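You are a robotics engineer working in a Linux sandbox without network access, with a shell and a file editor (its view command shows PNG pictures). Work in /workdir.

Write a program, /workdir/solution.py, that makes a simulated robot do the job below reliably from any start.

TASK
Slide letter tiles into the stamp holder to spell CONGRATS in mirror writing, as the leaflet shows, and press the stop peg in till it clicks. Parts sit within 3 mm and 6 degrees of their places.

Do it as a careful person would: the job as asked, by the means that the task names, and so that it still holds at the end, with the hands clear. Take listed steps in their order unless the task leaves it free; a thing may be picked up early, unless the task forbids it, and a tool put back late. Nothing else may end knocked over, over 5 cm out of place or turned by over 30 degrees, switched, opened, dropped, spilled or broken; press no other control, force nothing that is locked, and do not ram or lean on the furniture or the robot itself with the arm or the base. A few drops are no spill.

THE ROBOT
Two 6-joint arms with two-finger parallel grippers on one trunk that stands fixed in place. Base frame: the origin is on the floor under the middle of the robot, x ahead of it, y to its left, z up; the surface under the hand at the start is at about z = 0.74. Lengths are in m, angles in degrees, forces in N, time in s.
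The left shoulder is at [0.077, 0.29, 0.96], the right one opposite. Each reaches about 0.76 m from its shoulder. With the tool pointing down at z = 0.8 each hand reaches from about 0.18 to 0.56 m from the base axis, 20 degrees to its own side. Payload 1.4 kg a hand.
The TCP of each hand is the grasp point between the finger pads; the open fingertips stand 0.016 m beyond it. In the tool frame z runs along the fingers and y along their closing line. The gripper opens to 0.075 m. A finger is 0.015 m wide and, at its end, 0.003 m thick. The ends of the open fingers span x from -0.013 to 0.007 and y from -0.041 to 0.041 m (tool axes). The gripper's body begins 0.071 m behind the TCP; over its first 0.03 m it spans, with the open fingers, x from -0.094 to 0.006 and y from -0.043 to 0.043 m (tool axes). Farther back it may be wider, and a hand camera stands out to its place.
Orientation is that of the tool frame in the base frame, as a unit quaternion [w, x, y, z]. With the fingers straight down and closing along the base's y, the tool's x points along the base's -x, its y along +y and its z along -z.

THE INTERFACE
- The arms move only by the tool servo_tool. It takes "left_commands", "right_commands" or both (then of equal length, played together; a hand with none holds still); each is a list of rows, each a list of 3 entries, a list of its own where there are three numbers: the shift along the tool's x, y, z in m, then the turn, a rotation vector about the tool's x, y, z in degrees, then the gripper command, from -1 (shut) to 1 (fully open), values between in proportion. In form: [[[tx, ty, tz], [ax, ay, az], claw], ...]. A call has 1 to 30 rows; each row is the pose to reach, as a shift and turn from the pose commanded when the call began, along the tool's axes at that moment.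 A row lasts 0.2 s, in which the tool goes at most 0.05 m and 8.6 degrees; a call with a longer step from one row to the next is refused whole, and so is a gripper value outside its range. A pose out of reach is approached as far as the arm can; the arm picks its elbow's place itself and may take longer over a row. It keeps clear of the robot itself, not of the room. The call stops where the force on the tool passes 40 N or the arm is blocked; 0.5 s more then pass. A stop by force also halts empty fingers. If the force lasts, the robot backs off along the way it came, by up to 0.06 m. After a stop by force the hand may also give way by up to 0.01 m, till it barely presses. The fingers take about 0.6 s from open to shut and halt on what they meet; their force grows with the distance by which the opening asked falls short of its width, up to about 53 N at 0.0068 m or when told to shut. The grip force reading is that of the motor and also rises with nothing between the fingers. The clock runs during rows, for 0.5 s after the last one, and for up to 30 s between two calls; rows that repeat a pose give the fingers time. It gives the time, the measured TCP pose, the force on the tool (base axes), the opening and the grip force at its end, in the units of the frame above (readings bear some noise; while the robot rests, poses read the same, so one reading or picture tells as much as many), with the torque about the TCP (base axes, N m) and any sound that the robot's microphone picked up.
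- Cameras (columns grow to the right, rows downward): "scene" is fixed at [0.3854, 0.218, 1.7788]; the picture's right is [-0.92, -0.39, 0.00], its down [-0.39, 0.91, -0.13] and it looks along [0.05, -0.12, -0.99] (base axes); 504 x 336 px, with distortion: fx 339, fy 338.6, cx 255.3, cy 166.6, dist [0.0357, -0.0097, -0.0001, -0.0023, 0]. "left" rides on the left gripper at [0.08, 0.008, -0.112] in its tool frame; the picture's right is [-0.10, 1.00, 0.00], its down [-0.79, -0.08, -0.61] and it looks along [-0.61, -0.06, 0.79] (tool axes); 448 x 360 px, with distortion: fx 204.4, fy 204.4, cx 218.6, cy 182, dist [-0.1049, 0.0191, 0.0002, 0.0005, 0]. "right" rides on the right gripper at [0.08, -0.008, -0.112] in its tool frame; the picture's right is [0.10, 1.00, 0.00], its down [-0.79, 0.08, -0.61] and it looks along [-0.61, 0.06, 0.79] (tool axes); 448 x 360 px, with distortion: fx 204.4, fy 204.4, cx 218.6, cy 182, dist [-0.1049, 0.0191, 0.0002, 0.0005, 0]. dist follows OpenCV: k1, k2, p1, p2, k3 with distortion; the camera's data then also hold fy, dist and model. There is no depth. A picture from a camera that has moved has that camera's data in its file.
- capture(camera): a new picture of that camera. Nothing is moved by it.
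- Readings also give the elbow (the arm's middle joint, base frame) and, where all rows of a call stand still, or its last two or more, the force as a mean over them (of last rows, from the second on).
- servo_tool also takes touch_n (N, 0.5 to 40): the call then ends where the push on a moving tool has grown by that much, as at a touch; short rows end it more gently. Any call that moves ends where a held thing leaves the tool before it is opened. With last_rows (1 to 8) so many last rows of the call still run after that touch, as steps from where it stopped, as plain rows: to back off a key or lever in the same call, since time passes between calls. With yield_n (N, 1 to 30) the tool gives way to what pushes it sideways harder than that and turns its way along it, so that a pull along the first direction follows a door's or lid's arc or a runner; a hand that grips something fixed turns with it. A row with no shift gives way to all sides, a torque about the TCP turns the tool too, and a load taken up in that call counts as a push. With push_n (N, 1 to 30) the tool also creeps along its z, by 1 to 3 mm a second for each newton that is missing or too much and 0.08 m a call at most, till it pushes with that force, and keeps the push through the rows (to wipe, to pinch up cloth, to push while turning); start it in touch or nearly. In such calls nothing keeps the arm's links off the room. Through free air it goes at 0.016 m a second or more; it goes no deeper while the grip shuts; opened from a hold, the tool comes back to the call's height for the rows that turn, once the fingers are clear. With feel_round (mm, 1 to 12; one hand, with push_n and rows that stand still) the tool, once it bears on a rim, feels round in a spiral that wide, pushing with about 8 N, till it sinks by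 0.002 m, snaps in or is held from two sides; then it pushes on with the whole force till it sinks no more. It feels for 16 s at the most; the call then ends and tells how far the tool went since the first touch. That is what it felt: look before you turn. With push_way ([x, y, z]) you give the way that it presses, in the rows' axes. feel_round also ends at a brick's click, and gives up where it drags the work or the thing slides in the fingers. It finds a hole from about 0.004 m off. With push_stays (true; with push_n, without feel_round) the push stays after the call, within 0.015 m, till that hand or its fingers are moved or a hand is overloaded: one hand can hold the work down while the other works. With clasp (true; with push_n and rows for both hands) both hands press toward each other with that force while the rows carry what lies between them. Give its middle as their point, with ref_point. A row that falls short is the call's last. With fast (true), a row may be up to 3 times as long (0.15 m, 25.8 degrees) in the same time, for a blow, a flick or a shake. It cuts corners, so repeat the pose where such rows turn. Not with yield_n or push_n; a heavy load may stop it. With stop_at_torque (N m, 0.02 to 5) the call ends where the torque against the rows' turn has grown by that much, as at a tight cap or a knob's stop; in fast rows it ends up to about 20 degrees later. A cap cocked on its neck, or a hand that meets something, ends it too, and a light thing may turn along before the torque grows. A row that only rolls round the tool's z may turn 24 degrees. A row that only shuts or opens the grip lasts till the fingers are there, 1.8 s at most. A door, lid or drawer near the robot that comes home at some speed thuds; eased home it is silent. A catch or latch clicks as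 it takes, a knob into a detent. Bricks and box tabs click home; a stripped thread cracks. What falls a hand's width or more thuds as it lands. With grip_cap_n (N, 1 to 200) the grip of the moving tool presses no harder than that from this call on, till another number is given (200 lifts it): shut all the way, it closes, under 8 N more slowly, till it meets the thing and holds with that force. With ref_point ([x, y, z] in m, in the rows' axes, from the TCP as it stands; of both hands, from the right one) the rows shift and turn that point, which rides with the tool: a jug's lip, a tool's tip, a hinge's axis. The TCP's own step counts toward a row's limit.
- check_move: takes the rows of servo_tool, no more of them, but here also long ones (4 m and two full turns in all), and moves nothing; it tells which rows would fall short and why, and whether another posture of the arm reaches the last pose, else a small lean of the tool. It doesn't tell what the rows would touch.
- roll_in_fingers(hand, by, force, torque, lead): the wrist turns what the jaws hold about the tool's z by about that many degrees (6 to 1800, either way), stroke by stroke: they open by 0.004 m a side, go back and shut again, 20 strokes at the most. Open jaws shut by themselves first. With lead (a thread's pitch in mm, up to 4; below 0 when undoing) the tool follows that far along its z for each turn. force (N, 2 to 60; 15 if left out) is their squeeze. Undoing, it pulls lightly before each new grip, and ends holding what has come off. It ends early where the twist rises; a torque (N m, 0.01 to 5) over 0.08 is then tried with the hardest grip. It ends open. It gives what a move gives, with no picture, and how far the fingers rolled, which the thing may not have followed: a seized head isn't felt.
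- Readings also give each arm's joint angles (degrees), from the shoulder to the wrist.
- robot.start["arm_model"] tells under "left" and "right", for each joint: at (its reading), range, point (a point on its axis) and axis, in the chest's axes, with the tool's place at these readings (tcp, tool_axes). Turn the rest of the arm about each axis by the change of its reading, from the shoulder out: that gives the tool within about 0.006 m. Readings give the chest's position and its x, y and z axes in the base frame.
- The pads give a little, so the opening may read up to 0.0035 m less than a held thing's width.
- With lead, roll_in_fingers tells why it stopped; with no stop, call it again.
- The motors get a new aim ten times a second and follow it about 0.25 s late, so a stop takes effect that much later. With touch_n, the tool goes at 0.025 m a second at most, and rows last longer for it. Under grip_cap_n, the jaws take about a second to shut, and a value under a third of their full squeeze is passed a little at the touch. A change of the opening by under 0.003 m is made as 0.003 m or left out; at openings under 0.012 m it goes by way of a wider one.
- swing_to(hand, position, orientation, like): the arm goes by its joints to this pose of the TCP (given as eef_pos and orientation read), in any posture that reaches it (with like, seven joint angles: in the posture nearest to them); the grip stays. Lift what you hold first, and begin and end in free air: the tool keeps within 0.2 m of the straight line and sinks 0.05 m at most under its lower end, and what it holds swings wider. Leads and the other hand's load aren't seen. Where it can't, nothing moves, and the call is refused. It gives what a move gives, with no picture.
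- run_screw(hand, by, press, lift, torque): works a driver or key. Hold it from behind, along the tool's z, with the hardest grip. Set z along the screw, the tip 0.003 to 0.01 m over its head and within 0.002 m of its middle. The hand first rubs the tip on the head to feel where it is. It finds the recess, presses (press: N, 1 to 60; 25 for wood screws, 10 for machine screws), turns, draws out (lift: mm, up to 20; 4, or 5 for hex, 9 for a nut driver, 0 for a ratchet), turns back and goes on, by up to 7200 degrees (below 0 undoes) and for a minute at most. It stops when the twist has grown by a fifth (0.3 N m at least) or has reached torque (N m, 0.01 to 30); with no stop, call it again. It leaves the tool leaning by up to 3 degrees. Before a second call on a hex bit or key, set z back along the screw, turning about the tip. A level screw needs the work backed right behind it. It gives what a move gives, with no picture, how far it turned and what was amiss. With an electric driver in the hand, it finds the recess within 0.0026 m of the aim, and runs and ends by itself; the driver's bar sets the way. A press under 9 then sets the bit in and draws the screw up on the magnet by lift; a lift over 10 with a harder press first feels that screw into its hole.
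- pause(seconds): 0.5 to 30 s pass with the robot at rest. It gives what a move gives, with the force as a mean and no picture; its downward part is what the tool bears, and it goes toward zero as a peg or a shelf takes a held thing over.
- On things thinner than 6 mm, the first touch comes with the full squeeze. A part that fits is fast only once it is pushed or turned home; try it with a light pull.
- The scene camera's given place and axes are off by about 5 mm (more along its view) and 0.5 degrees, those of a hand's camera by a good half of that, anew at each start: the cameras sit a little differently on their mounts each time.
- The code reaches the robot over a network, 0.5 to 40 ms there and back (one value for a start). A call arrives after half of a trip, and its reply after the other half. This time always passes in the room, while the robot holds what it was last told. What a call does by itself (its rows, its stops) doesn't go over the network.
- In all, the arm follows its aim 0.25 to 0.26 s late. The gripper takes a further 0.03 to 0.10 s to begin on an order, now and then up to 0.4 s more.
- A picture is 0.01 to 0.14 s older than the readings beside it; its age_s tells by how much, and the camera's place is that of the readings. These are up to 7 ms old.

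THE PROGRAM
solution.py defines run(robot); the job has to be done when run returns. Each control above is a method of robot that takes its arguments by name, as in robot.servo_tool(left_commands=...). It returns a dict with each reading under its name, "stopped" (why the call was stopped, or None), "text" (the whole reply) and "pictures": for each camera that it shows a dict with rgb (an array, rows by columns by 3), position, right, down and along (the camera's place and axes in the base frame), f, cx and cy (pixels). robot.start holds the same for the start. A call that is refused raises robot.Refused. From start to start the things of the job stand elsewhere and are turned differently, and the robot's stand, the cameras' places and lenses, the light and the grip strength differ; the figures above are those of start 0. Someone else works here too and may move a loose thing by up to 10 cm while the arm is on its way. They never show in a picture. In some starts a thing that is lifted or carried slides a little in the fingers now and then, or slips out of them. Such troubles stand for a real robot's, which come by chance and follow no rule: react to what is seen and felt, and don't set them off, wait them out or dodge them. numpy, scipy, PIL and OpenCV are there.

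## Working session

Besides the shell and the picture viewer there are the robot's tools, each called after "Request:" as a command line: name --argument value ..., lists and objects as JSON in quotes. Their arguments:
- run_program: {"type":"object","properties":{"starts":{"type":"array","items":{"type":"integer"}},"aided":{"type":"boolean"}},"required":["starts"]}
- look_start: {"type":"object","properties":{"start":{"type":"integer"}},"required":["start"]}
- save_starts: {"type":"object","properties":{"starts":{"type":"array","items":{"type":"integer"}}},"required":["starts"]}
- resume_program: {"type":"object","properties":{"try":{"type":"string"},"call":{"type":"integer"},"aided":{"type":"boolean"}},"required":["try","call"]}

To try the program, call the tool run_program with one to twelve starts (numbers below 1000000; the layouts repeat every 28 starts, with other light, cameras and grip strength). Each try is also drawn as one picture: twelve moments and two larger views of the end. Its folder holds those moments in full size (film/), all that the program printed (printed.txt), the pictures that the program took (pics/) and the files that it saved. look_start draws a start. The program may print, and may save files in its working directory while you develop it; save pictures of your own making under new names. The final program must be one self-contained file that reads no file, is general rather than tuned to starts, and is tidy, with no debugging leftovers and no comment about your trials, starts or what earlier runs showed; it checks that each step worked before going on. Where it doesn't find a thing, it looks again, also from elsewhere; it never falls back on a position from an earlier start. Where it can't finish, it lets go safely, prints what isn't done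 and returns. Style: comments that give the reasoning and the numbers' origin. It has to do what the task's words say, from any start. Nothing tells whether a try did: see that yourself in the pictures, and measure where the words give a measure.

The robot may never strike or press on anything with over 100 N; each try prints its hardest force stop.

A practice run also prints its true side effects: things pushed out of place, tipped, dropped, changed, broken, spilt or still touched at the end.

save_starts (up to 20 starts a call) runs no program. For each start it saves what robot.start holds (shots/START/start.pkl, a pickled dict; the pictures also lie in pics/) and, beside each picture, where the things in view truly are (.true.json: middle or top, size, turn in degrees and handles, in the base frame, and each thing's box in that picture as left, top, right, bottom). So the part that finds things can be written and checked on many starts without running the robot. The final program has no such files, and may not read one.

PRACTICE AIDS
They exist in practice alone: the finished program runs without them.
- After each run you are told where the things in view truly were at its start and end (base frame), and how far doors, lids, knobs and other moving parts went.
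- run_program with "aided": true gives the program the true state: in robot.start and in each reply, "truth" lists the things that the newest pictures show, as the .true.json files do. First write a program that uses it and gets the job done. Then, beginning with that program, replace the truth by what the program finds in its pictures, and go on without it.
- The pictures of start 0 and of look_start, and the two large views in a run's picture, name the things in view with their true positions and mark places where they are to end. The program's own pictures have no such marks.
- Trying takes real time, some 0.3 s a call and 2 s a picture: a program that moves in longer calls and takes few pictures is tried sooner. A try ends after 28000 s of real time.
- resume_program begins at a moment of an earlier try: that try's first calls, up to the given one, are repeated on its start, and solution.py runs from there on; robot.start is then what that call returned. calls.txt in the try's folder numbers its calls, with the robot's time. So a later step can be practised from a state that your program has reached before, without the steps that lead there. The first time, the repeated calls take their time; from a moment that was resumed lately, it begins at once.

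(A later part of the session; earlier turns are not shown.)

```bash
cd /workdir; cat dev/parts/c_picture.py dev/parts/f_arm.py dev/wrap.py
```

```text
# ------------------------------------------------------------------------- pictures


def templates():
    """Every letter at every 5 degrees, as a zero-mean unit pattern within the top face."""
    grid = np.arange(-10, 11.0)
    spots = np.stack(np.meshgrid(grid, grid, [0], indexing="ij"), -1).reshape(-1, 3)
    disc = norm(spots) < 10.5
    turned = apply(turn(-Z, YAWS), spots[disc])[..., None, :2]
    patterns = []
    for lines in GLYPHS.values():
        dots = pieces(lines, 0.7)[0]
        ink = np.clip((STROKE / 2 - norm(turned - dots).min(-1)) / 2 + 0.5, 0, 1)
        patterns.append(unit(ink - ink.mean(-1, keepdims=True)))
    return disc, np.array(patterns)


YAWS = np.arange(0, 360, 5.0)
DISC, TEMPLATES = templates()
STEP = 0.25  # px between the samples across an edge
BEARINGS = np.array(arc(0, 0, 1, 1, 0, 157.5))


class Picture:
    """One picture of a hand camera, and the arm's state as it was taken."""

    def __init__(self, data, hand, q, aim, width):
        self.hand, self.q, self.aim, self.gripper = hand, q, aim, Solid(*gripper(width))
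        self.focal = np.array([data["f"], data["fy"]])
        self.centre = np.array([data["cx"], data["cy"]])
        self.lens = np.array(data["dist"], float)
        rgb = np.asarray(data["rgb"], np.float32)
        self.size = np.array(rgb.shape[1::-1])
        # The brightest unsaturated pixels are the grey table; they give the colour cast.
        bright = rgb.mean(2)
        grey = (bright < 245) & (np.ptp(rgb, axis=2) < 0.3 * bright)
        grey &= bright >= np.percentile(bright[grey], 70) if grey.any() else False
        if grey.any():
            rgb = rgb / np.median(rgb[grey] / bright[grey][:, None], 0)
        self.light = rgb.mean(2)
        self.red, self.blue = rgb[..., 0] - rgb[..., 1], rgb[..., 2] - rgb[..., 1]

    def project(self, points):
        """Pixels of points in the camera's frame. The lens model holds up to r2 = 3.5."""
        xy = points[..., :2] / np.maximum(points[..., 2:], 1)
        r2 = np.minimum((xy * xy).sum(-1, keepdims=True), 3.5)
        k1, k2, p1, p2, k3 = self.lens
        bent = xy * (1 + r2 * (k1 + r2 * (k2 + r2 * k3)))
        bent += 2 * xy.prod(-1, keepdims=True) * (p1, p2) + (r2 + 2 * xy * xy) * (p2, p1)
        return bent * self.focal + self.centre

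    def shows(self, points, margin=5):
        pixels = self.project(points)
        return (points[..., 2] > 30) & ((pixels > margin) & (pixels < self.size - margin)).all(-1)

    def meet(self, camera, pixel, z):
        """Where the ray through a pixel meets the height z; None if it points up."""
        flat = ((pixel - self.centre) / self.focal).reshape(1, 1, 2)
        ray = camera[:3, :3] @ np.append(cv2.undistortPoints(flat, np.eye(3), self.lens), 1)
        return camera[:3, 3] + ray * (z - camera[2, 3]) / ray[2] if ray[2] < -0.1 else None

    def sample(self, image, pixels):
        return ndimage.map_coordinates(image, [pixels[..., 1], pixels[..., 0]], order=1,
                                       mode="nearest")

    def blobs(self, colour):
        """The pixels of each patch of "pink" or "teal" that lies wholly in the picture."""
        red, blue, light = (cv2.GaussianBlur(c, (0, 0), 0.8)
                            for c in (self.red, self.blue, self.light + 8))
        # Tiles are a third redder than green; wood is so too, but lacks their blue.
        mask = (red > 0.15 * light) & (blue > 0) if colour == "pink" else red < -0.3 * light
        mask = ndimage.binary_fill_holes(ndimage.binary_closing(mask))
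        count, labels, stats, _ = cv2.connectedComponentsWithStats(mask.astype(np.uint8))
        return [np.argwhere(labels == k)[:, ::-1] for k in range(1, count)
                if 30 < stats[k, 4] < 9000 and (stats[k, :2] > 2).all()
                and (stats[k, :2] + stats[k, 2:4] < self.size - 2).all()]

    def misfit(self, camera, blob, solid, poses):
        """How badly a blob's widths in eight directions suit the solid at each pose.

        Size counts less than shape, as it goes with the camera's uncertain height.
        """
        seen = np.ptp(blob @ BEARINGS.T, axis=0) + 3  # the colour test trims 3 px off
        due = np.ptp(self.project(apply(inv(camera) @ poses, solid.corners)) @ BEARINGS.T, axis=-2)
        ratio = np.log(seen / np.maximum(due, 1))
        return np.hypot(ratio.std(-1), ratio.mean(-1) / 3)

    def detail(self, camera, point):
        """Pixels per mm on a level surface at a point, the foreshortened way."""
        ray = camera[..., :3, 3] - point
        return self.focal[0] * ray[..., 2] / norm(ray) ** 2

    def read_tile(self, camera, blob):
        """A pink blob's letter, pose and score; None unless it reads beyond doubt."""
        middle = self.meet(camera, blob.mean(0), 9)
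        if middle is None or self.detail(camera, middle) < 0.28:
            return None
        middle[2] = 0
        # The outline tells the foot's direction, which an O alone would not.
        misfit = self.misfit(camera, blob, TILE, frame(middle) @ turn(Z, YAWS))
        if misfit.min() > 0.08:
            return None
        grid = np.arange(-13, 14.0)
        spots = middle + np.stack(np.meshgrid(grid, grid, [LETTER_Z], indexing="ij"), -1)
        top = self.sample(self.light, self.project(apply(inv(camera), spots[:, :, 0])))
        windows = np.lib.stride_tricks.sliding_window_view(-top, (21, 21)).reshape(49, -1)[:, DISC]
        match = TEMPLATES @ unit(windows - windows.mean(1, keepdims=True)).T
        score = match - 2.5 * (misfit - misfit.min())[:, None]
        letter, yaw, shift = np.unravel_index(score.argmax(), score.shape)
        lead = score.max() - np.delete(score, letter, 0).max()
        pose = frame(middle + (shift // 7 - 3, shift % 7 - 3, 0), YAWS[yaw] * Z)
        # Drawings on the leaflet and half-hidden tiles score up to 0.7.
        return (list(GLYPHS)[letter], pose, score.max()) if score.max() > 0.72 and lead > 0.06 else None

    def read_peg(self, camera, blob):
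        """The same for a teal blob. The peg is told from its drawings by the wood round it."""
        middle = self.meet(camera, blob.mean(0), FLOOR + KNOB)
        if middle is None or self.detail(camera, middle) < 0.28:
            return None
        pose = frame((*middle[:2], FLOOR - PIN))
        ring = self.project(apply(inv(camera) @ pose, level(arc(0, 0, 16, 16), PIN)))
        wood = np.mean(self.sample(self.red - self.blue, ring) > 0.25 * self.sample(self.light, ring))
        return ("peg", pose, wood) if wood > 0.4 and self.misfit(camera, blob, PEG, pose) < 0.12 else None

    def tint(self, name, pixels):
        """How well the colour at these pixels suits a tile, or the peg; 1 will do.

        Tiles measure 0.3, half of that in glare, and the peg -0.5.
        """
        share = self.sample(self.red, pixels).sum() / (np.sum(self.sample(self.light, pixels) + 8) + 1)
        return share / (-0.2 if name == "peg" else 0.12)

    def responses(self, kind, pixels, spans, normals, offsets):
        """How clearly an edge of this kind lies at each offset along each normal; 1 will do.

        Contrast is taken relative to the light there, so that shadows do not matter.
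        """
        along = np.linspace(-0.35, 0.35, 5)[:, None] * spans[:, None, None]
        spots = pixels[:, None, None] + offsets[:, None, None] * normals[:, None, None] + along
        light = self.sample(self.light, spots).mean(2)

        def slope(profile, sigma, order):
            return ndimage.gaussian_filter1d(profile, sigma / STEP, 1, order, mode="nearest") / STEP**order

        ambient = light.mean(1, keepdims=True) + 12
        if kind == "metal":  # shiny: a step either way, or a thin line
            return np.hypot(slope(light, 0.6, 1), 1.3 * slope(light, 0.75, 2)) / ambient / 0.025
        if kind == "ink":
            return slope(light, 1.0, 2) / ambient / 0.04
        if kind == "crease":
            return np.abs(slope(light, 0.7, 1)) / ambient / 0.04
        # A coloured thing's outline. In the hand's shadow, brightness tells more than colour.
        colour = self.sample(self.red, spots).mean(2) * (1 if kind == "pink" else -1)
        fading = np.maximum(-slope(colour, 0.7, 1), 0)
        return np.hypot(fading / 0.03, slope(light, 0.7, 1) / 0.06) / ambient


# --------------------------------------------------------------------------- motion

STIFFNESS = np.array([1.4, 1.4, 1.4, 0.5, 0.175, 0.175])  # N m per degree of command


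class Arm:
    """Drives one arm by its joints, making up for their friction."""

    def __init__(self, robot, hand):
        self.robot, self.hand, self.clicked = robot, hand, False
        self.note(robot.start)
        self.aim, self.opening, self.parked = self.q, FULL_WIDTH, False

    def note(self, reply):
        self.reply, self.q = reply, read_joints(self.hand, reply)
        self.width = 1000 * reply[self.hand + "_grip_width"]
        self.listen(reply)

    def listen(self, reply):
        self.clicked |= any(sound in str(reply.get("heard")) for sound in ("click", "snap"))

    def rest(self):
        """Wait till the arm has stopped swinging; stretched out, it may take seconds."""
        for _ in range(10):
            before = self.q
            self.note(self.robot.pause(seconds=0.5))
            if np.abs(self.q - before).max() < 0.15:
                break

    def swing(self, q):
        """Go to these joint angles. Unlike rows, this does not build on the last command."""
        tool, s = forward(self.hand, q), -SIDE[self.hand]
        with contextlib.suppress(self.robot.Refused):  # then the arm stays as it is
            self.note(self.robot.swing_to(
                hand=self.hand, position=((tool[:3, 3] + TABLE) / 1000).tolist(),
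                orientation=np.roll(Rotation.from_matrix(tool[:3, :3]).as_quat(), 1).tolist(),
                like=np.array([s * q[0], q[1], 0, q[2], q[3], s * q[4] + 90, s * q[5]]).tolist()))
            self.aim = q

    def send(self, aims):
        """Command these joint angles, a row each, or more where a step is too long for one."""
        rows = [self.aim]
        for aim in np.clip(aims, LOW - 3, HIGH + 3):
            step = twist(inv(forward(self.hand, rows[-1])) @ forward(self.hand, aim))
            count = int(max(norm(step[:3]) / 40, norm(step[3:]) / 7.5)) + 1
            rows.extend(np.linspace(rows[-1], aim, count + 1)[1:])
        claw = 2 * self.opening / FULL_WIDTH - 1
        for first in range(1, len(rows), 30):
            some = np.array(rows[first:first + 30])
            steps = twist(inv(forward(self.hand, self.aim)) @ forward(self.hand, some))
            commands = [[(step[:3] / 1000).tolist(), step[3:].tolist(), claw] for step in steps]
            try:
                self.note(self.robot.servo_tool(**{self.hand + "_commands": commands}))
            except self.robot.Refused as refusal:
                raise Trouble(str(refusal)) from None
            self.aim, self.parked = some[-1], False
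            if self.reply["stopped"]:
                self.aim = self.q
                raise Trouble(self.reply["stopped"])
            if "out of reach" in self.reply["text"]:
                self.swing(self.q)  # so that the command is known again
                if norm((forward(self.hand, some[-1]) - forward(self.hand, self.q))[:3, 3]) > 25:
                    raise Trouble(f"the {self.hand} hand fell short")
                return self.send(np.reshape(rows[first + 30:], (-1, 6)))

    def lead(self, q, way):
        """How far ahead a joint's command must be as it moves this way (-1 to 1).

        The shoulder's friction grows with its load; it and the elbow also sag a little.
        """
        lag = np.array([0.36, 0.41, 0.95, 0.8, 0.75, 0.82]) + 0.11 * load(q) * (0, 1, 0, 0, 0, 0)
        return way * lag - (0, 0.25, 0.15, 0, 0, 0)

    def follow(self, path):
        """Move through these joint angles and come to rest.

        Stretched out, the arm swings with a period of about four rows; taking the mean
        over as many leaves it still.
        """
        path = np.vstack([[self.q] * 3, path, [path[-1]] * 3])
        path = np.lib.stride_tricks.sliding_window_view(path, 4, 0).mean(-1)
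        way = np.clip(np.diff(path, axis=0, prepend=self.q[None]) / 0.02, -1, 1)
        aims = path + self.lead(path, way)
        self.send(np.vstack([aims, aims[-1]]))

    def nudge(self, step, extra):
        """Move some joints a little, with extra lead for those that stick; the others stay."""
        way = np.sign(step)
        loose = self.q + self.lead(self.q, way) + way * extra
        self.send(np.where(way, loose + np.outer((0.25, 0.5, 0.75, 1, 1), step), self.aim))

    def grip(self, opening):
        self.opening = opening
        self.send([self.aim] * 2)



# ======== development wrapper: logs everything, never steers
import pickle as _pk, copy as _cp, time as _tm, traceback as _tb, sys as _sys
np.set_printoptions(suppress=True, precision=1, linewidth=200)
_LOG = []; _OUT = open('trace.txt', 'w')
def _say(*a): print(*a, file=_OUT, flush=True)
def _truths(tr):
    T = {}
    for t in tr or ():
        n = t['name']; n = n[7].upper() if 'tile' in n else {'stamp holder': 'holder', 'teal stop peg': 'peg'}.get(n, n)
        if n: T[n] = (np.array(t['centre']) * 1e3 - TABLE, t.get('yaw', 0), t.get('tilt', 0), t.get('foot_top_z', [0])[0] * 1e3 - 740)
    return T
class _Robot:
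    def __init__(s, r): s.r = r; s.start = r.start; s.Refused = r.Refused; s.n = 0; s.T = {}; s.T0 = {}; s.data = None
    def __getattr__(s, k):
        def f(**kw):
            s.n += 1; r = getattr(s.r, k)(**kw)
            if k == 'capture': s.T.update(_truths(r.get('truth'))); s.T0 = {**s.T, **s.T0}; s.data = r['pictures'][kw['camera']]
            else:
                extra = [l for l in r['text'].split('\n') if not l.startswith(('time', 'left_', 'right_', 'chest', 'head pan', 'left joints', 'right joints'))]
                if extra: _say('  call', s.n, k, extra)
                _LOG.append(dict(n=s.n, kind=k, reply={a: b for a, b in r.items() if a not in ('pictures', 'truth')}, kw=kw))
            return r
        return f
_snap = Job.snap
def _snap2(s, arm):
    W = s.world; before = _cp.deepcopy(W.__dict__ | {'lines': None, 'tried': None}); before['cov'] = before['cov'].astype(np.float32)
    out = _snap(s, arm); R = s.robot; f = _sys._getframe(1)
    while f.f_code.co_name in ('confirm', 'felt'): f = f.f_back
    name = f.f_locals.get('name')
    _LOG.append(dict(n=R.n, kind='snap', before=before, data=R.data, hand=arm.hand, q=arm.q, aim=arm.aim, width=arm.width, T=dict(R.T), where=f.f_code.co_name, name=name))
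    msg = f'{R.n:4d} {f.f_code.co_name} {arm.hand[0]} {name or ""} w{arm.width:.1f} '
    if name in W.places and 'holder' in W.places and W.carrier(name) in ('room', 'holder', arm.hand):
        P = W.pose(name, s.tool(arm))
        msg += f'share {out.get(name, -1):.2f} h {out.get("holder", -1):.2f} '
        msg += f'inhand {twist(inv(s.tool(arm)) @ P)[:3]} ' if f.f_code.co_name == 'take' else f'est {twist(inv(W.pose("holder")) @ P)} '
        if name in R.T and 'holder' in R.T:
            h, t = R.T['holder'], R.T[name]
            msg += f'true {apply(turn(Z, -h[1]), (t[0] - h[0])[None])[0][:2]} z{t[3]:.0f} yaw{(t[1] - h[1] + 180) % 360 - 180:.0f} tilt{t[2]:.0f}'
    if f.f_code.co_name != 'survey': _say(msg, 'F', np.array(arm.reply[arm.hand + '_contact_force']), 'strain', arm.aim - arm.q)
    return out
Job.snap = _snap2
_sv = Job.survey
def _sv2(s):
    _say('== survey [] at call', s.robot.n); _sv(s); L = s.world.lines; b = max(L, key=lambda l: l[0])
    _say('   wall', round(b[0], 1), b[1] * 100, b[2], 'second', round(max(l[0] for l in L if l[1] @ b[1] < .9), 1), 'holder', np.sort(s.world.tried)[-3:] * 100, 'missing', set(SOLIDS) - set(s.world.places))
Job.survey = _sv2
def _step(k):
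    g = getattr(Job, k)
    def f(s, *a, **kw):
        _say(f'== {k} {[x for x in a if isinstance(x, str)]} at call {s.robot.n}')
        try: return g(s, *a, **kw)
        except Trouble as e: _say('!! trouble', e) if not getattr(e, 'said', 0) else 0; e.said = 1; raise
    setattr(Job, k, f)
for _k in ('take', 'seat', 'slide', 'stand_down', 'drag', 'recover', 'search', 'draw', 'lock', 'put_back'):
    if hasattr(Job, _k): _step(_k)
_run = run
def run(robot):
    t0 = _tm.process_time(); R = _Robot(robot)
    try: _run(R)
    except Exception: _say(_tb.format_exc()); print(_tb.format_exc()[-600:])
    _say('end', {n: (R.T[n][0] - t[0]).round().tolist() for n, t in R.T0.items() if n not in (*WORD, 'peg') and norm(R.T[n][0] - t[0]) > 2})
    _say('cpu', round(_tm.process_time() - t0), 'calls', R.n)
    _pk.dump(dict(log=_LOG, start={k: v for k, v in robot.start.items()}), open('log.pkl', 'wb'))
```

```bash
cd /workdir; cat dev/parts/d_world.py
```

```text
# ------------------------------------------------------------- what is believed true

# How an arm's true pose differs from its readings: the usual value and the spread
# of each part, from fits to pictures taken over the whole workspace.
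ARM_ERRORS = {
    "base": ((0, 0, 0, 0, -0.6, 0), (10, 3, 3, 0.3, 0.4, 0.3)),  # the arm's foot, moved and tipped
    "offset": ((0, 0, 0, 0, 0, 0), (1, 3, 3, 3, 2.5, 3)),  # the joints' zeros
    "sag": ((0, 0.045, 0.04, 0.5, 0.8, 0), (0, 0.04, 0.08, 0.3, 0.4, 0)),  # degrees per N m of weight
    "play": ((0.19, 0.08, 0.06, 0.07, 0.11, 0.08), (0.08,) * 6),  # the link trails its motor
    "mount": ((0, 0, 0, 0, 0, 0), (3, 3, 3, 0.4, 0.4, 0.4)),  # the camera on the hand
    "swell": ((0, -0.4, 0, 0, 0, 0), (0.1, 0.3, 0, 0, 0, 0)),  # px by which pink and teal spread
    "rest": ((0, 0, 0, 0, 0, 0), (0.08, 0.1, 0.12, 0.15, 0.15, 0.15)),  # holds only nearby
}
# A joint stops this far short of its command (measured on slow steps).
FRICTION = np.array([0.3, 1.4, 1.1, 0.75, 0.75, 0.9])
SEEN = 0.58  # of a thing's edges must be found; where it truly is, 0.7 or more are


def flat(shift, angle):
    """The spread of a thing that lies flat on something."""
    return np.array([shift, shift, 0, 0, 0, angle], float)


class World:
    """An iterated Kalman filter over both arms' errors and all things' poses.

    A thing's pose is its last stated place, in its carrier's frame (the room, the holder
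    or a hand), times a small correction that is part of the state.
    """

    def __init__(self, start):
        keys = [*itertools.product(SIDE, ARM_ERRORS), *SOLIDS]
        self.slot = {key: slice(6 * i, 6 * i + 6) for i, key in enumerate(keys)}
        self.x = np.zeros(6 * len(keys))
        self.cov = np.zeros((len(self.x),) * 2)
        self.mounts, self.last_view, self.places = {}, {}, {}
        for hand in SIDE:
            for part, (usual, spread) in ARM_ERRORS.items():
                self.x[self.slot[hand, part]] = usual
                self.loosen((hand, part), spread)
            data = start["pictures"][hand]
            axes = Rotation.from_matrix(np.transpose([data["right"], data["down"], data["along"]]))
            camera = frame(room(data["position"]), axes.as_rotvec(degrees=True))
            self.mounts[hand] = inv(forward(hand, read_joints(hand, start))) @ camera

    def loosen(self, key, spread):
        """Add doubt: six spreads, or rows of six that each are one way of erring."""
        ways = np.diag(spread) if np.ndim(spread) == 1 else spread
        self.cov[self.slot[key], self.slot[key]] += ways.T @ ways

    def put(self, name, pose, spread, carrier="room"):
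        """State a thing's place anew and forget what was known of it."""
        self.places[name] = carrier, pose
        self.x[self.slot[name]] = self.cov[self.slot[name]] = self.cov[:, self.slot[name]] = 0
        self.loosen(name, spread)

    def shake(self, name, shift, angle):
        """Allow that a thing has slid and turned: on what it lies on, or between the jaws."""
        if self.carrier(name) not in SIDE:
            return self.loosen(name, flat(shift, angle))
        # Along the line of sight only its size would tell, and that misleads by 2 mm;
        # so it is taken to slide mostly across that line.
        back = inv(self.local(name))
        normal, sight = back[:3, 1], unit((back @ self.lens(self.carrier(name)))[:3, 3] - PINCH)
        across = unit(np.cross(normal, sight))
        shifts = shift * across, shift / 5 * np.cross(normal, across), np.radians(angle) * np.cross(PINCH, normal)
        return self.loosen(name, np.hstack([shifts, np.outer((0, 0, angle), normal)]))

    def touch(self, name, hand, q, aim, height):
        """Learn from a held tile's foot resting at a height; this tells how far off it is."""
        def lowest(x):
            return apply(self.pose(name, self.tool(hand, q, aim, x), x), TILE.corners)[..., 2].min(-1) - 0.3

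        slope = (lowest(self.x + 1e-3 * np.eye(len(self.x))) - lowest(self.x)) / 1e-3
        gain = self.cov @ slope / (slope @ self.cov @ slope + 0.5**2)
        self.x += gain * (height - lowest(self.x))
        self.cov -= np.outer(gain, slope @ self.cov)

    def loaded(self):
        return [name for name in self.places if self.carrier(name) == "holder"]

    def held(self, hand):
        return next((name for name in self.places if self.carrier(name) == hand), None)

    def carrier(self, name):
        return self.places[name][0] if name in self.places else None

    def moved(self, key, x=None):
        x = (self.x if x is None else x)[..., self.slot[key]]
        return frame(x[..., :3], x[..., 3:])

    def local(self, name, x=None):
        """A thing's pose in its carrier's frame."""
        return self.places[name][1] @ self.moved(name, x)

    def pose(self, name, tool=None, x=None):
        """A thing's pose in the room; for a held thing, give the tool's."""
        carrier, pose = self.carrier(name), self.local(name, x)
        if carrier == "holder":
            return self.pose("holder", x=x) @ pose
        return pose if carrier == "room" else tool @ pose

    def bias(self, hand, q, trail, x):
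        """True minus read joint angles; trail (-1 to 1) is the side the play lies on."""
        offset, sag, play, rest = (x[..., self.slot[hand, part]]
                                   for part in ("offset", "sag", "play", "rest"))
        return offset + sag * load(q) + play * trail + rest

    def base(self, hand, x=None):
        return frame(shoulder(hand)) @ self.moved((hand, "base"), x) @ frame(-shoulder(hand))

    def tool(self, hand, q, aim=None, x=None):
        """The tool's true pose when the joints read q and are commanded to aim."""
        trail = 0 if aim is None else np.clip((q - aim) / FRICTION, -1, 1)
        true = q + self.bias(hand, q, trail, self.x if x is None else x)
        return self.base(hand, x) @ forward(hand, true)

    def joints(self, hand, tool):
        """What the joints read when the tool truly has this pose."""
        offset = self.x[self.slot[hand, "offset"]]
        true = backward(hand, inv(self.base(hand)) @ tool, LOW[2] + max(offset[2], -4))
        return true - self.bias(hand, true - offset, 0, self.x)

    def lens(self, hand, x=None):
        """The camera's pose in the tool's frame."""
        return self.mounts[hand] @ self.moved((hand, "mount"), x)

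    def camera(self, picture):
        return self.tool(picture.hand, picture.q, picture.aim) @ self.lens(picture.hand)

    def in_camera(self, picture, x):
        """The poses of all things in the camera's frame, for one state or many."""
        tool = self.tool(picture.hand, picture.q, picture.aim, x)
        back = inv(tool @ self.lens(picture.hand, x))
        return {name: back @ self.pose(name, tool, x) for name in self.places
                if self.carrier(name) in ("room", "holder", picture.hand)}

    def linearise(self, picture, points):
        """For each thing's points: their pixels, and how these change with the state."""
        free = np.flatnonzero(self.cov.diagonal())
        poses = self.in_camera(picture, np.vstack([self.x, self.x + 1e-3 * np.eye(len(self.x))[free]]))
        result = {}
        for name, some in points.items():
            pixels = picture.project(apply(poses[name], some))
            slopes = np.zeros(pixels.shape[1:] + self.x.shape)
            slopes[..., free] = np.moveaxis(pixels[1:] - pixels[0], 0, -1) / 1e-3
            result[name] = pixels[0], slopes
        return result

    def fit(self, picture, prior, marks, noise):
        """Move the state to suit the marks; gives the new covariance.

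        A thing's marks are points of it, directions in the picture, the pixels found for
        them, which count only along those directions, and which swell each is subject to.
        Neighbouring marks err alike, so those of one thing weigh no more than ten together.
        """
        gain, swell = np.eye(len(prior)), self.slot[picture.hand, "swell"]
        if not marks:
            self.x = prior.copy()
        for _ in range(3 if marks else 0):
            rows, misses, weights = [], [], []
            linear = self.linearise(picture, {name: m[0] for name, m in marks.items()})
            for name, (pixels, slopes) in linear.items():
                _, normals, found, swells = marks[name]
                rows.append(np.einsum("na,nak->nk", normals, slopes))
                rows[-1][:, swell] = swells
                misses.append(((found - pixels) * normals).sum(1) - swells @ self.x[swell])
                weights.append(np.full(len(found), min(1, 10 / len(found)) / noise**2))
            rows, misses, weights = map(np.concatenate, (rows, misses, weights))
            wanted, trust = misses + rows @ (self.x - prior), np.ones(len(misses))
            for _ in range(4):  # stray marks lose their weight
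                weighted = rows.T * (weights * trust)
                gain = inv(np.eye(len(prior)) + self.cov @ weighted @ rows)
                step = gain @ self.cov @ (weighted @ wanted)
                trust = 1 / (1 + ((wanted - rows @ step) / (1.5 * noise)) ** 2)
            self.x = prior + step
        cov = gain @ self.cov
        return (cov + cov.T) / 2

    def recognise(self, picture):
        """Read loose tiles and the peg. One that isn't where it was believed is put anew."""
        camera, marks = self.camera(picture), {}
        readings = [picture.read_tile(camera, blob) for blob in picture.blobs("pink")]
        readings += [picture.read_peg(camera, blob) for blob in picture.blobs("teal")]
        # What shows in the slot or in the hand is no loose thing, whatever it reads as.
        screens = [(ROW if name == "holder" else SOLIDS[name], inv(camera @ pose))
                   for name, pose in self.in_camera(picture, self.x).items()
                   if name in ("holder", self.held(picture.hand))]
        for name, pose, _ in sorted(filter(None, readings), key=lambda r: -r[2]):
            ray = np.array([camera[:3, 3], pose[:3, 3] + 9 * Z])
            if (name in marks or self.carrier(name) not in (None, "room")
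                    or any(solid.entry(*apply(back, ray)) < 1 for solid, back in screens)):
                continue
            points = level([(10, 0), (0, 10), (-10, 0), (0, -10)], LETTER_Z)
            agrees = name in self.places
            if agrees:
                period = 1e-3 if name == "peg" else 180 if name in REVERSIBLE else 360
                angle = heading(inv(pose) @ self.pose(name))
                pose = pose @ turn(Z, period * round(angle / period))
                agrees = abs(angle - period * round(angle / period)) < 20
            found = picture.project(apply(inv(camera) @ pose, points))
            if agrees:
                pixels, slopes = self.linearise(picture, {name: points})[name]
                miss, slope = (found - pixels).mean(0), slopes.mean(0)
                agrees = miss @ np.linalg.solve(slope @ self.cov @ slope.T + np.eye(2), miss) < 20
            if not agrees:
                self.put(name, pose, flat(60, 0 if name == "peg" else 20))
            marks[name] = (np.repeat(points, 2, 0), np.tile(np.eye(2), (4, 1)),
                           np.repeat(found, 2, 0), np.zeros((8, 6)))
        return marks

    def entry(self, poses, name, points, other, swell):
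        """Where the camera's rays through a thing's points enter another thing."""
        back = inv(poses[other])
        return SOLIDS[other].entry(back[:3, 3], apply(back @ poses[name], points), swell)

    def unhidden(self, picture, poses, name, points):
        """Which of a thing's points neither the robot nor another thing hides."""
        lens, held = self.lens(picture.hand), self.carrier(name) == picture.hand
        keep = picture.shows(apply(poses[name], points))
        keep &= picture.gripper.entry(lens[:3, 3], apply(lens @ poses[name], points), -0.5 if held else 3) > 1
        camera = self.camera(picture)
        keep &= PLATE.entry(camera[:3, 3], apply(camera @ poses[name], points)) > 1
        for other in poses.keys() - {name} if keep.any() else ():
            keep &= self.entry(poses, name, points, other, 1 if name == "holder" else -0.7) > 1
        return keep

    def outline(self, picture, name, poses):
        """A thing's edges that should show, by kind: middles, and spans that keep it to one side."""
        solid, eye = SOLIDS[name], inv(poses[name])[:3, 3]
        kinds = {{"holder": "metal", "peg": "teal"}.get(name, "pink"): EDGES[name]}
        if name in GLYPHS:
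            # Seen close and from low down, the raised letter's flanks mislead; the top's rim doesn't.
            low = norm(eye) < 170 and eye[2] - TILE_TOP < 0.65 * norm(eye - TILE_TOP * Z)
            kinds.update({"crease": TILE_RIM} if low else {"ink": GLYPH_LINES[name]})
        for kind, (points, spans) in kinds.items():
            across = unit(np.cross(spans, points - eye))
            outer, inner = (np.isfinite(solid.entry(eye, points + s * across)) for s in (0.2, -0.2))
            sign = np.where(outer, -1, 1)[:, None]
            if kind in ("pink", "teal"):  # colour shows only the silhouette
                keep = outer != inner
            else:
                keep = (solid.entry(eye, points, -0.1) > 0.999) & (outer & inner | (kind != "crease"))
            points, spans, across = points[keep], (sign * spans)[keep], (sign * across)[keep]
            keep = self.unhidden(picture, poses, name, points)
            for other in poses.keys() & GLYPHS.keys() - {name} if kind == "pink" else ():
                keep &= np.isinf(self.entry(poses, name, points + 2 * across, other, 0))  # pink on pink
            if keep.any():
                yield kind, points[keep], spans[keep]

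    def trace(self, picture, name, poses, reach):
        """Find a thing's edges: its marks, and how many were looked for.

        First the whole outline is shifted, by up to reach px, to where it suits best.
        """
        offsets = np.arange(-reach - 4, reach + 4.1, STEP)
        found = []
        for kind, points, spans in self.outline(picture, name, poses):
            pixels, a, b = (picture.project(apply(poses[name], points + s * spans)) for s in (0, -0.5, 0.5))
            normals = unit(b - a)[:, ::-1] * (1, -1)
            strength = picture.responses(kind, pixels, b - a, normals, offsets)
            swells = np.tile([kind == "pink", kind == "teal", 0, 0, 0, 0], (len(points), 1))
            found.append([v[norm(spans) * norm(b - a) > 3] for v in (points, pixels, normals, strength, swells)])
        if sum(len(some[0]) for some in found) < 8:
            return None, 0
        points, pixels, normals, strength, swells = map(np.concatenate, zip(*found))
        n = np.arange(len(points))
        shifts = np.mgrid[-reach:reach + 0.1:0.5, -reach:reach + 0.1:0.5].reshape(2, -1).T
        shifts = shifts[norm(shifts) <= reach]
        votes = np.tanh(strength / 3)[n, np.round((shifts @ normals.T - offsets[0]) / STEP).astype(int)]
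        votes = votes @ (1 / ((normals @ normals.T) ** 4).sum(1))  # each direction counts alike
        shift = shifts[np.argmax(votes * (1 - 0.15 * (norm(shifts) / (reach + 1)) ** 2))]
        away = offsets - (normals @ shift)[:, None]
        k = np.where(np.abs(away) < 1.8, strength, -np.inf).argmax(1)
        before, peak, after = strength[n, k - 1], strength[n, k], strength[n, k + 1]
        good = (peak > 1) & (peak >= before) & (peak >= after)
        if name != "holder":  # edges are found in any clutter, so the colour must suit as well
            core = CORE + PIN * Z * (name == "peg")
            core = apply(poses[name], core[self.unhidden(picture, poses, name, core)])
            good &= picture.tint(name, picture.project(core) + shift) > 1
        offset = offsets[k] + STEP / 2 * (after - before) / np.maximum(2 * peak - before - after, 1e-6)
        return [v[good] for v in (points, normals, pixels + normals * offset[:, None], swells)], len(points)

    def update(self, picture):
        """Learn from a picture. Gives, for each thing in view, the share of its edges found."""
        hand = picture.hand
        # What is left of an arm's error fades over some 20 degrees of travel or 2 of strain.
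        now = np.append(picture.q, 10 * (picture.aim - picture.q) * (np.abs(picture.aim - picture.q) > 2 * FRICTION))
        kept = 0.9 * np.exp(-norm(now - self.last_view.get(hand, now)) / 20)
        self.last_view[hand], rest = now, self.slot[hand, "rest"]
        self.x[rest] *= kept
        self.cov[rest] *= kept
        self.cov[:, rest] *= kept
        self.loosen((hand, "rest"), np.sqrt(1 - kept**2) * np.array(ARM_ERRORS["rest"][1]))

        self.loosen((hand, "swell"), (0.05, 0.15, 0, 0, 0, 0))
        if self.held(hand):  # things creep in the jaws, by a degree or two on a journey
            self.shake(self.held(hand), 0.3, 1.5)

        read = self.recognise(picture)
        prior = self.x.copy()
        cov = self.fit(picture, prior, read, 1.5)
        poses = self.in_camera(picture, self.x)
        near = [name for name, pose in poses.items() if picture.shows(apply(pose, SOLIDS[name].corners)).any()
                and norm(pose[:3, 3]) < 450]
        reach = {}
        for name, (_, slopes) in self.linearise(picture, {name: np.zeros((1, 3)) for name in near}).items():
            reach[name] = min(2 + round(2.5 * np.sqrt(np.trace(slopes[0] @ cov @ slopes[0].T))), 12)
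        shares = {}
        for first in (True, False, False):
            marks = {}
            for name in near:
                some, sought = self.trace(picture, name, poses, reach[name] if first else 0)
                if sought:
                    shares[name] = len(some[0]) / sought
                    if shares[name] > 0.5:
                        marks[name] = some
            if marks:
                cov = self.fit(picture, prior, marks, 0.5)
                poses = self.in_camera(picture, self.x)
        self.cov = cov
        return shares

    def try_out(self, name, poses, spread, carrier, pictures):
        """Put a thing at that pose where most of its edges are found; gives their share."""
        shares = []
        for pose in poses:
            self.put(name, pose, spread, carrier)
            traces = [self.trace(p, name, self.in_camera(p, self.x), 3) for p in pictures
                      if p.detail(self.camera(p), self.pose(name)[:3, 3]) > 0.25]
            found = sum(len(marks[0]) for marks, _ in traces if marks)
            shares.append(found / sum(sought + 5 for _, sought in traces) if found else 0)
        self.put(name, poses[np.argmax(shares)], spread, carrier)
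        self.tried = shares
        return max(shares)

    def find_in_holder(self, picture, name):
        """Put a tile where it shows best along the slot, or the peg in its hole; gives the share."""
        if name == "peg":
            poses = frame([(HOLE, 0, FLOOR - PIN)])
            return self.try_out(name, poses, (0.2, 0.2, 3, 0, 0, 0), "holder", [picture])
        poses = frame(np.outer(np.arange(PLACES[name], END, 3), X) + FLOOR * Z)
        return self.try_out(name, poses, (2, 0.5, 0, 0, 0, 2), "holder", [picture])

    def ground_views(self, pictures, spots, detail):
        """For each picture: which of a grid of spots it shows, and the log brightness's slope."""
        for picture in pictures:
            camera, lens = self.camera(picture), self.lens(picture.hand)
            points = apply(inv(camera), spots)
            seen = picture.shows(points) & (picture.detail(camera, spots) > detail)
            seen[seen] = picture.gripper.entry(lens[:3, 3], apply(lens, points[seen]), 5) > 1
            dx, dy = np.gradient(np.log(picture.sample(picture.light, picture.project(points)) + 12))
            yield seen, dx + 1j * dy

    def find_wall(self, pictures, inside):
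        """The line beyond these points where the table darkens most: its normal and distance."""
        cell, fall, cover = 6, 0, 1
        spots = np.moveaxis(np.mgrid[0:1000:cell, -700:700:cell, 0:1][..., 0], 0, -1) + 0.0
        for seen, slope in self.ground_views(pictures, spots, 0.08):
            fall, cover = fall - seen * slope / (np.abs(slope) + 0.5), cover + seen
        lines = []
        for out in turn(Z, np.arange(-120, 121))[:, :3, 0]:
            first = (inside @ out[:2]).max()
            steps = np.floor((spots @ out - first) / cell).astype(int)
            near = (steps >= 0) & (steps < 50)
            sums = np.bincount(steps[near], (fall / cover * (out @ (1, -1j, 0))).real[near], 50)
            sums = ndimage.gaussian_filter1d(sums, 1.5)
            lines.append((sums.max(), out, first + cell * (sums.argmax() + 0.5)))
        self.lines = lines
        return max(lines, key=lambda line: line[0])[1:]

    def find_holder(self, pictures):
        """Put the holder where its edges suit the pictures best; gives the share found."""
        cell, half, edges, cover = 2, 60, 0, 2
        spots = np.moveaxis(np.mgrid[0:900:cell, -600:600:cell, 20:21][..., 0], 0, -1) + 0.0
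        for seen, slope in self.ground_views(pictures, spots, 0.25):
            # Squaring makes an edge the same whichever side is the brighter.
            edges, cover = edges + seen * slope**2 / (np.abs(slope)**2 + 0.03**2), cover + seen
        # What lies at another height smears out, and is taken off with the wider blur.
        edges = ndimage.gaussian_filter(edges / cover, 0.8) - ndimage.gaussian_filter(edges / cover, 4)
        edges = edges.astype(np.complex64)[..., None].view(np.float32)
        points, spans = pieces([line * m for line in HALF_LINES[:3:2] for m in (1, MIRROR)], cell)
        best, yaws = np.full(np.subtract(edges.shape[:2], 2 * half), -np.inf), 0
        for yaw in range(0, 360, 2):
            pattern = np.zeros((2 * half + 1, 2 * half + 1, 1), np.complex64)
            i, j = np.round(apply(turn(Z, yaw), points)[:, :2] / cell + half).astype(int).T
            # The few cross edges count thrice: they tell it from the table's long ones.
            across = unit(spans)[:, :2] @ (1j, -1)
            pattern[i, j, 0] = across**2 * np.exp(2j * np.radians(yaw)) * (1 + 2 * across.real**2)
            score = cv2.matchTemplate(edges, pattern.view(np.float32), cv2.TM_CCORR)
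            best, yaws = np.maximum(best, score), np.where(score > best, yaw, yaws)
        poses = []
        for _ in range(5):
            i, j = np.unravel_index(best.argmax(), best.shape)
            best[max(i - 5, 0):i + 6, max(j - 5, 0):j + 6] = -np.inf
            poses += [frame(spots[i + half, j + half] * (1, 1, 0), (yaws[i, j] + flip) * Z)
                      for flip in (0, 180)]
        return self.try_out("holder", poses, flat(4, 2), "room", pictures)
```

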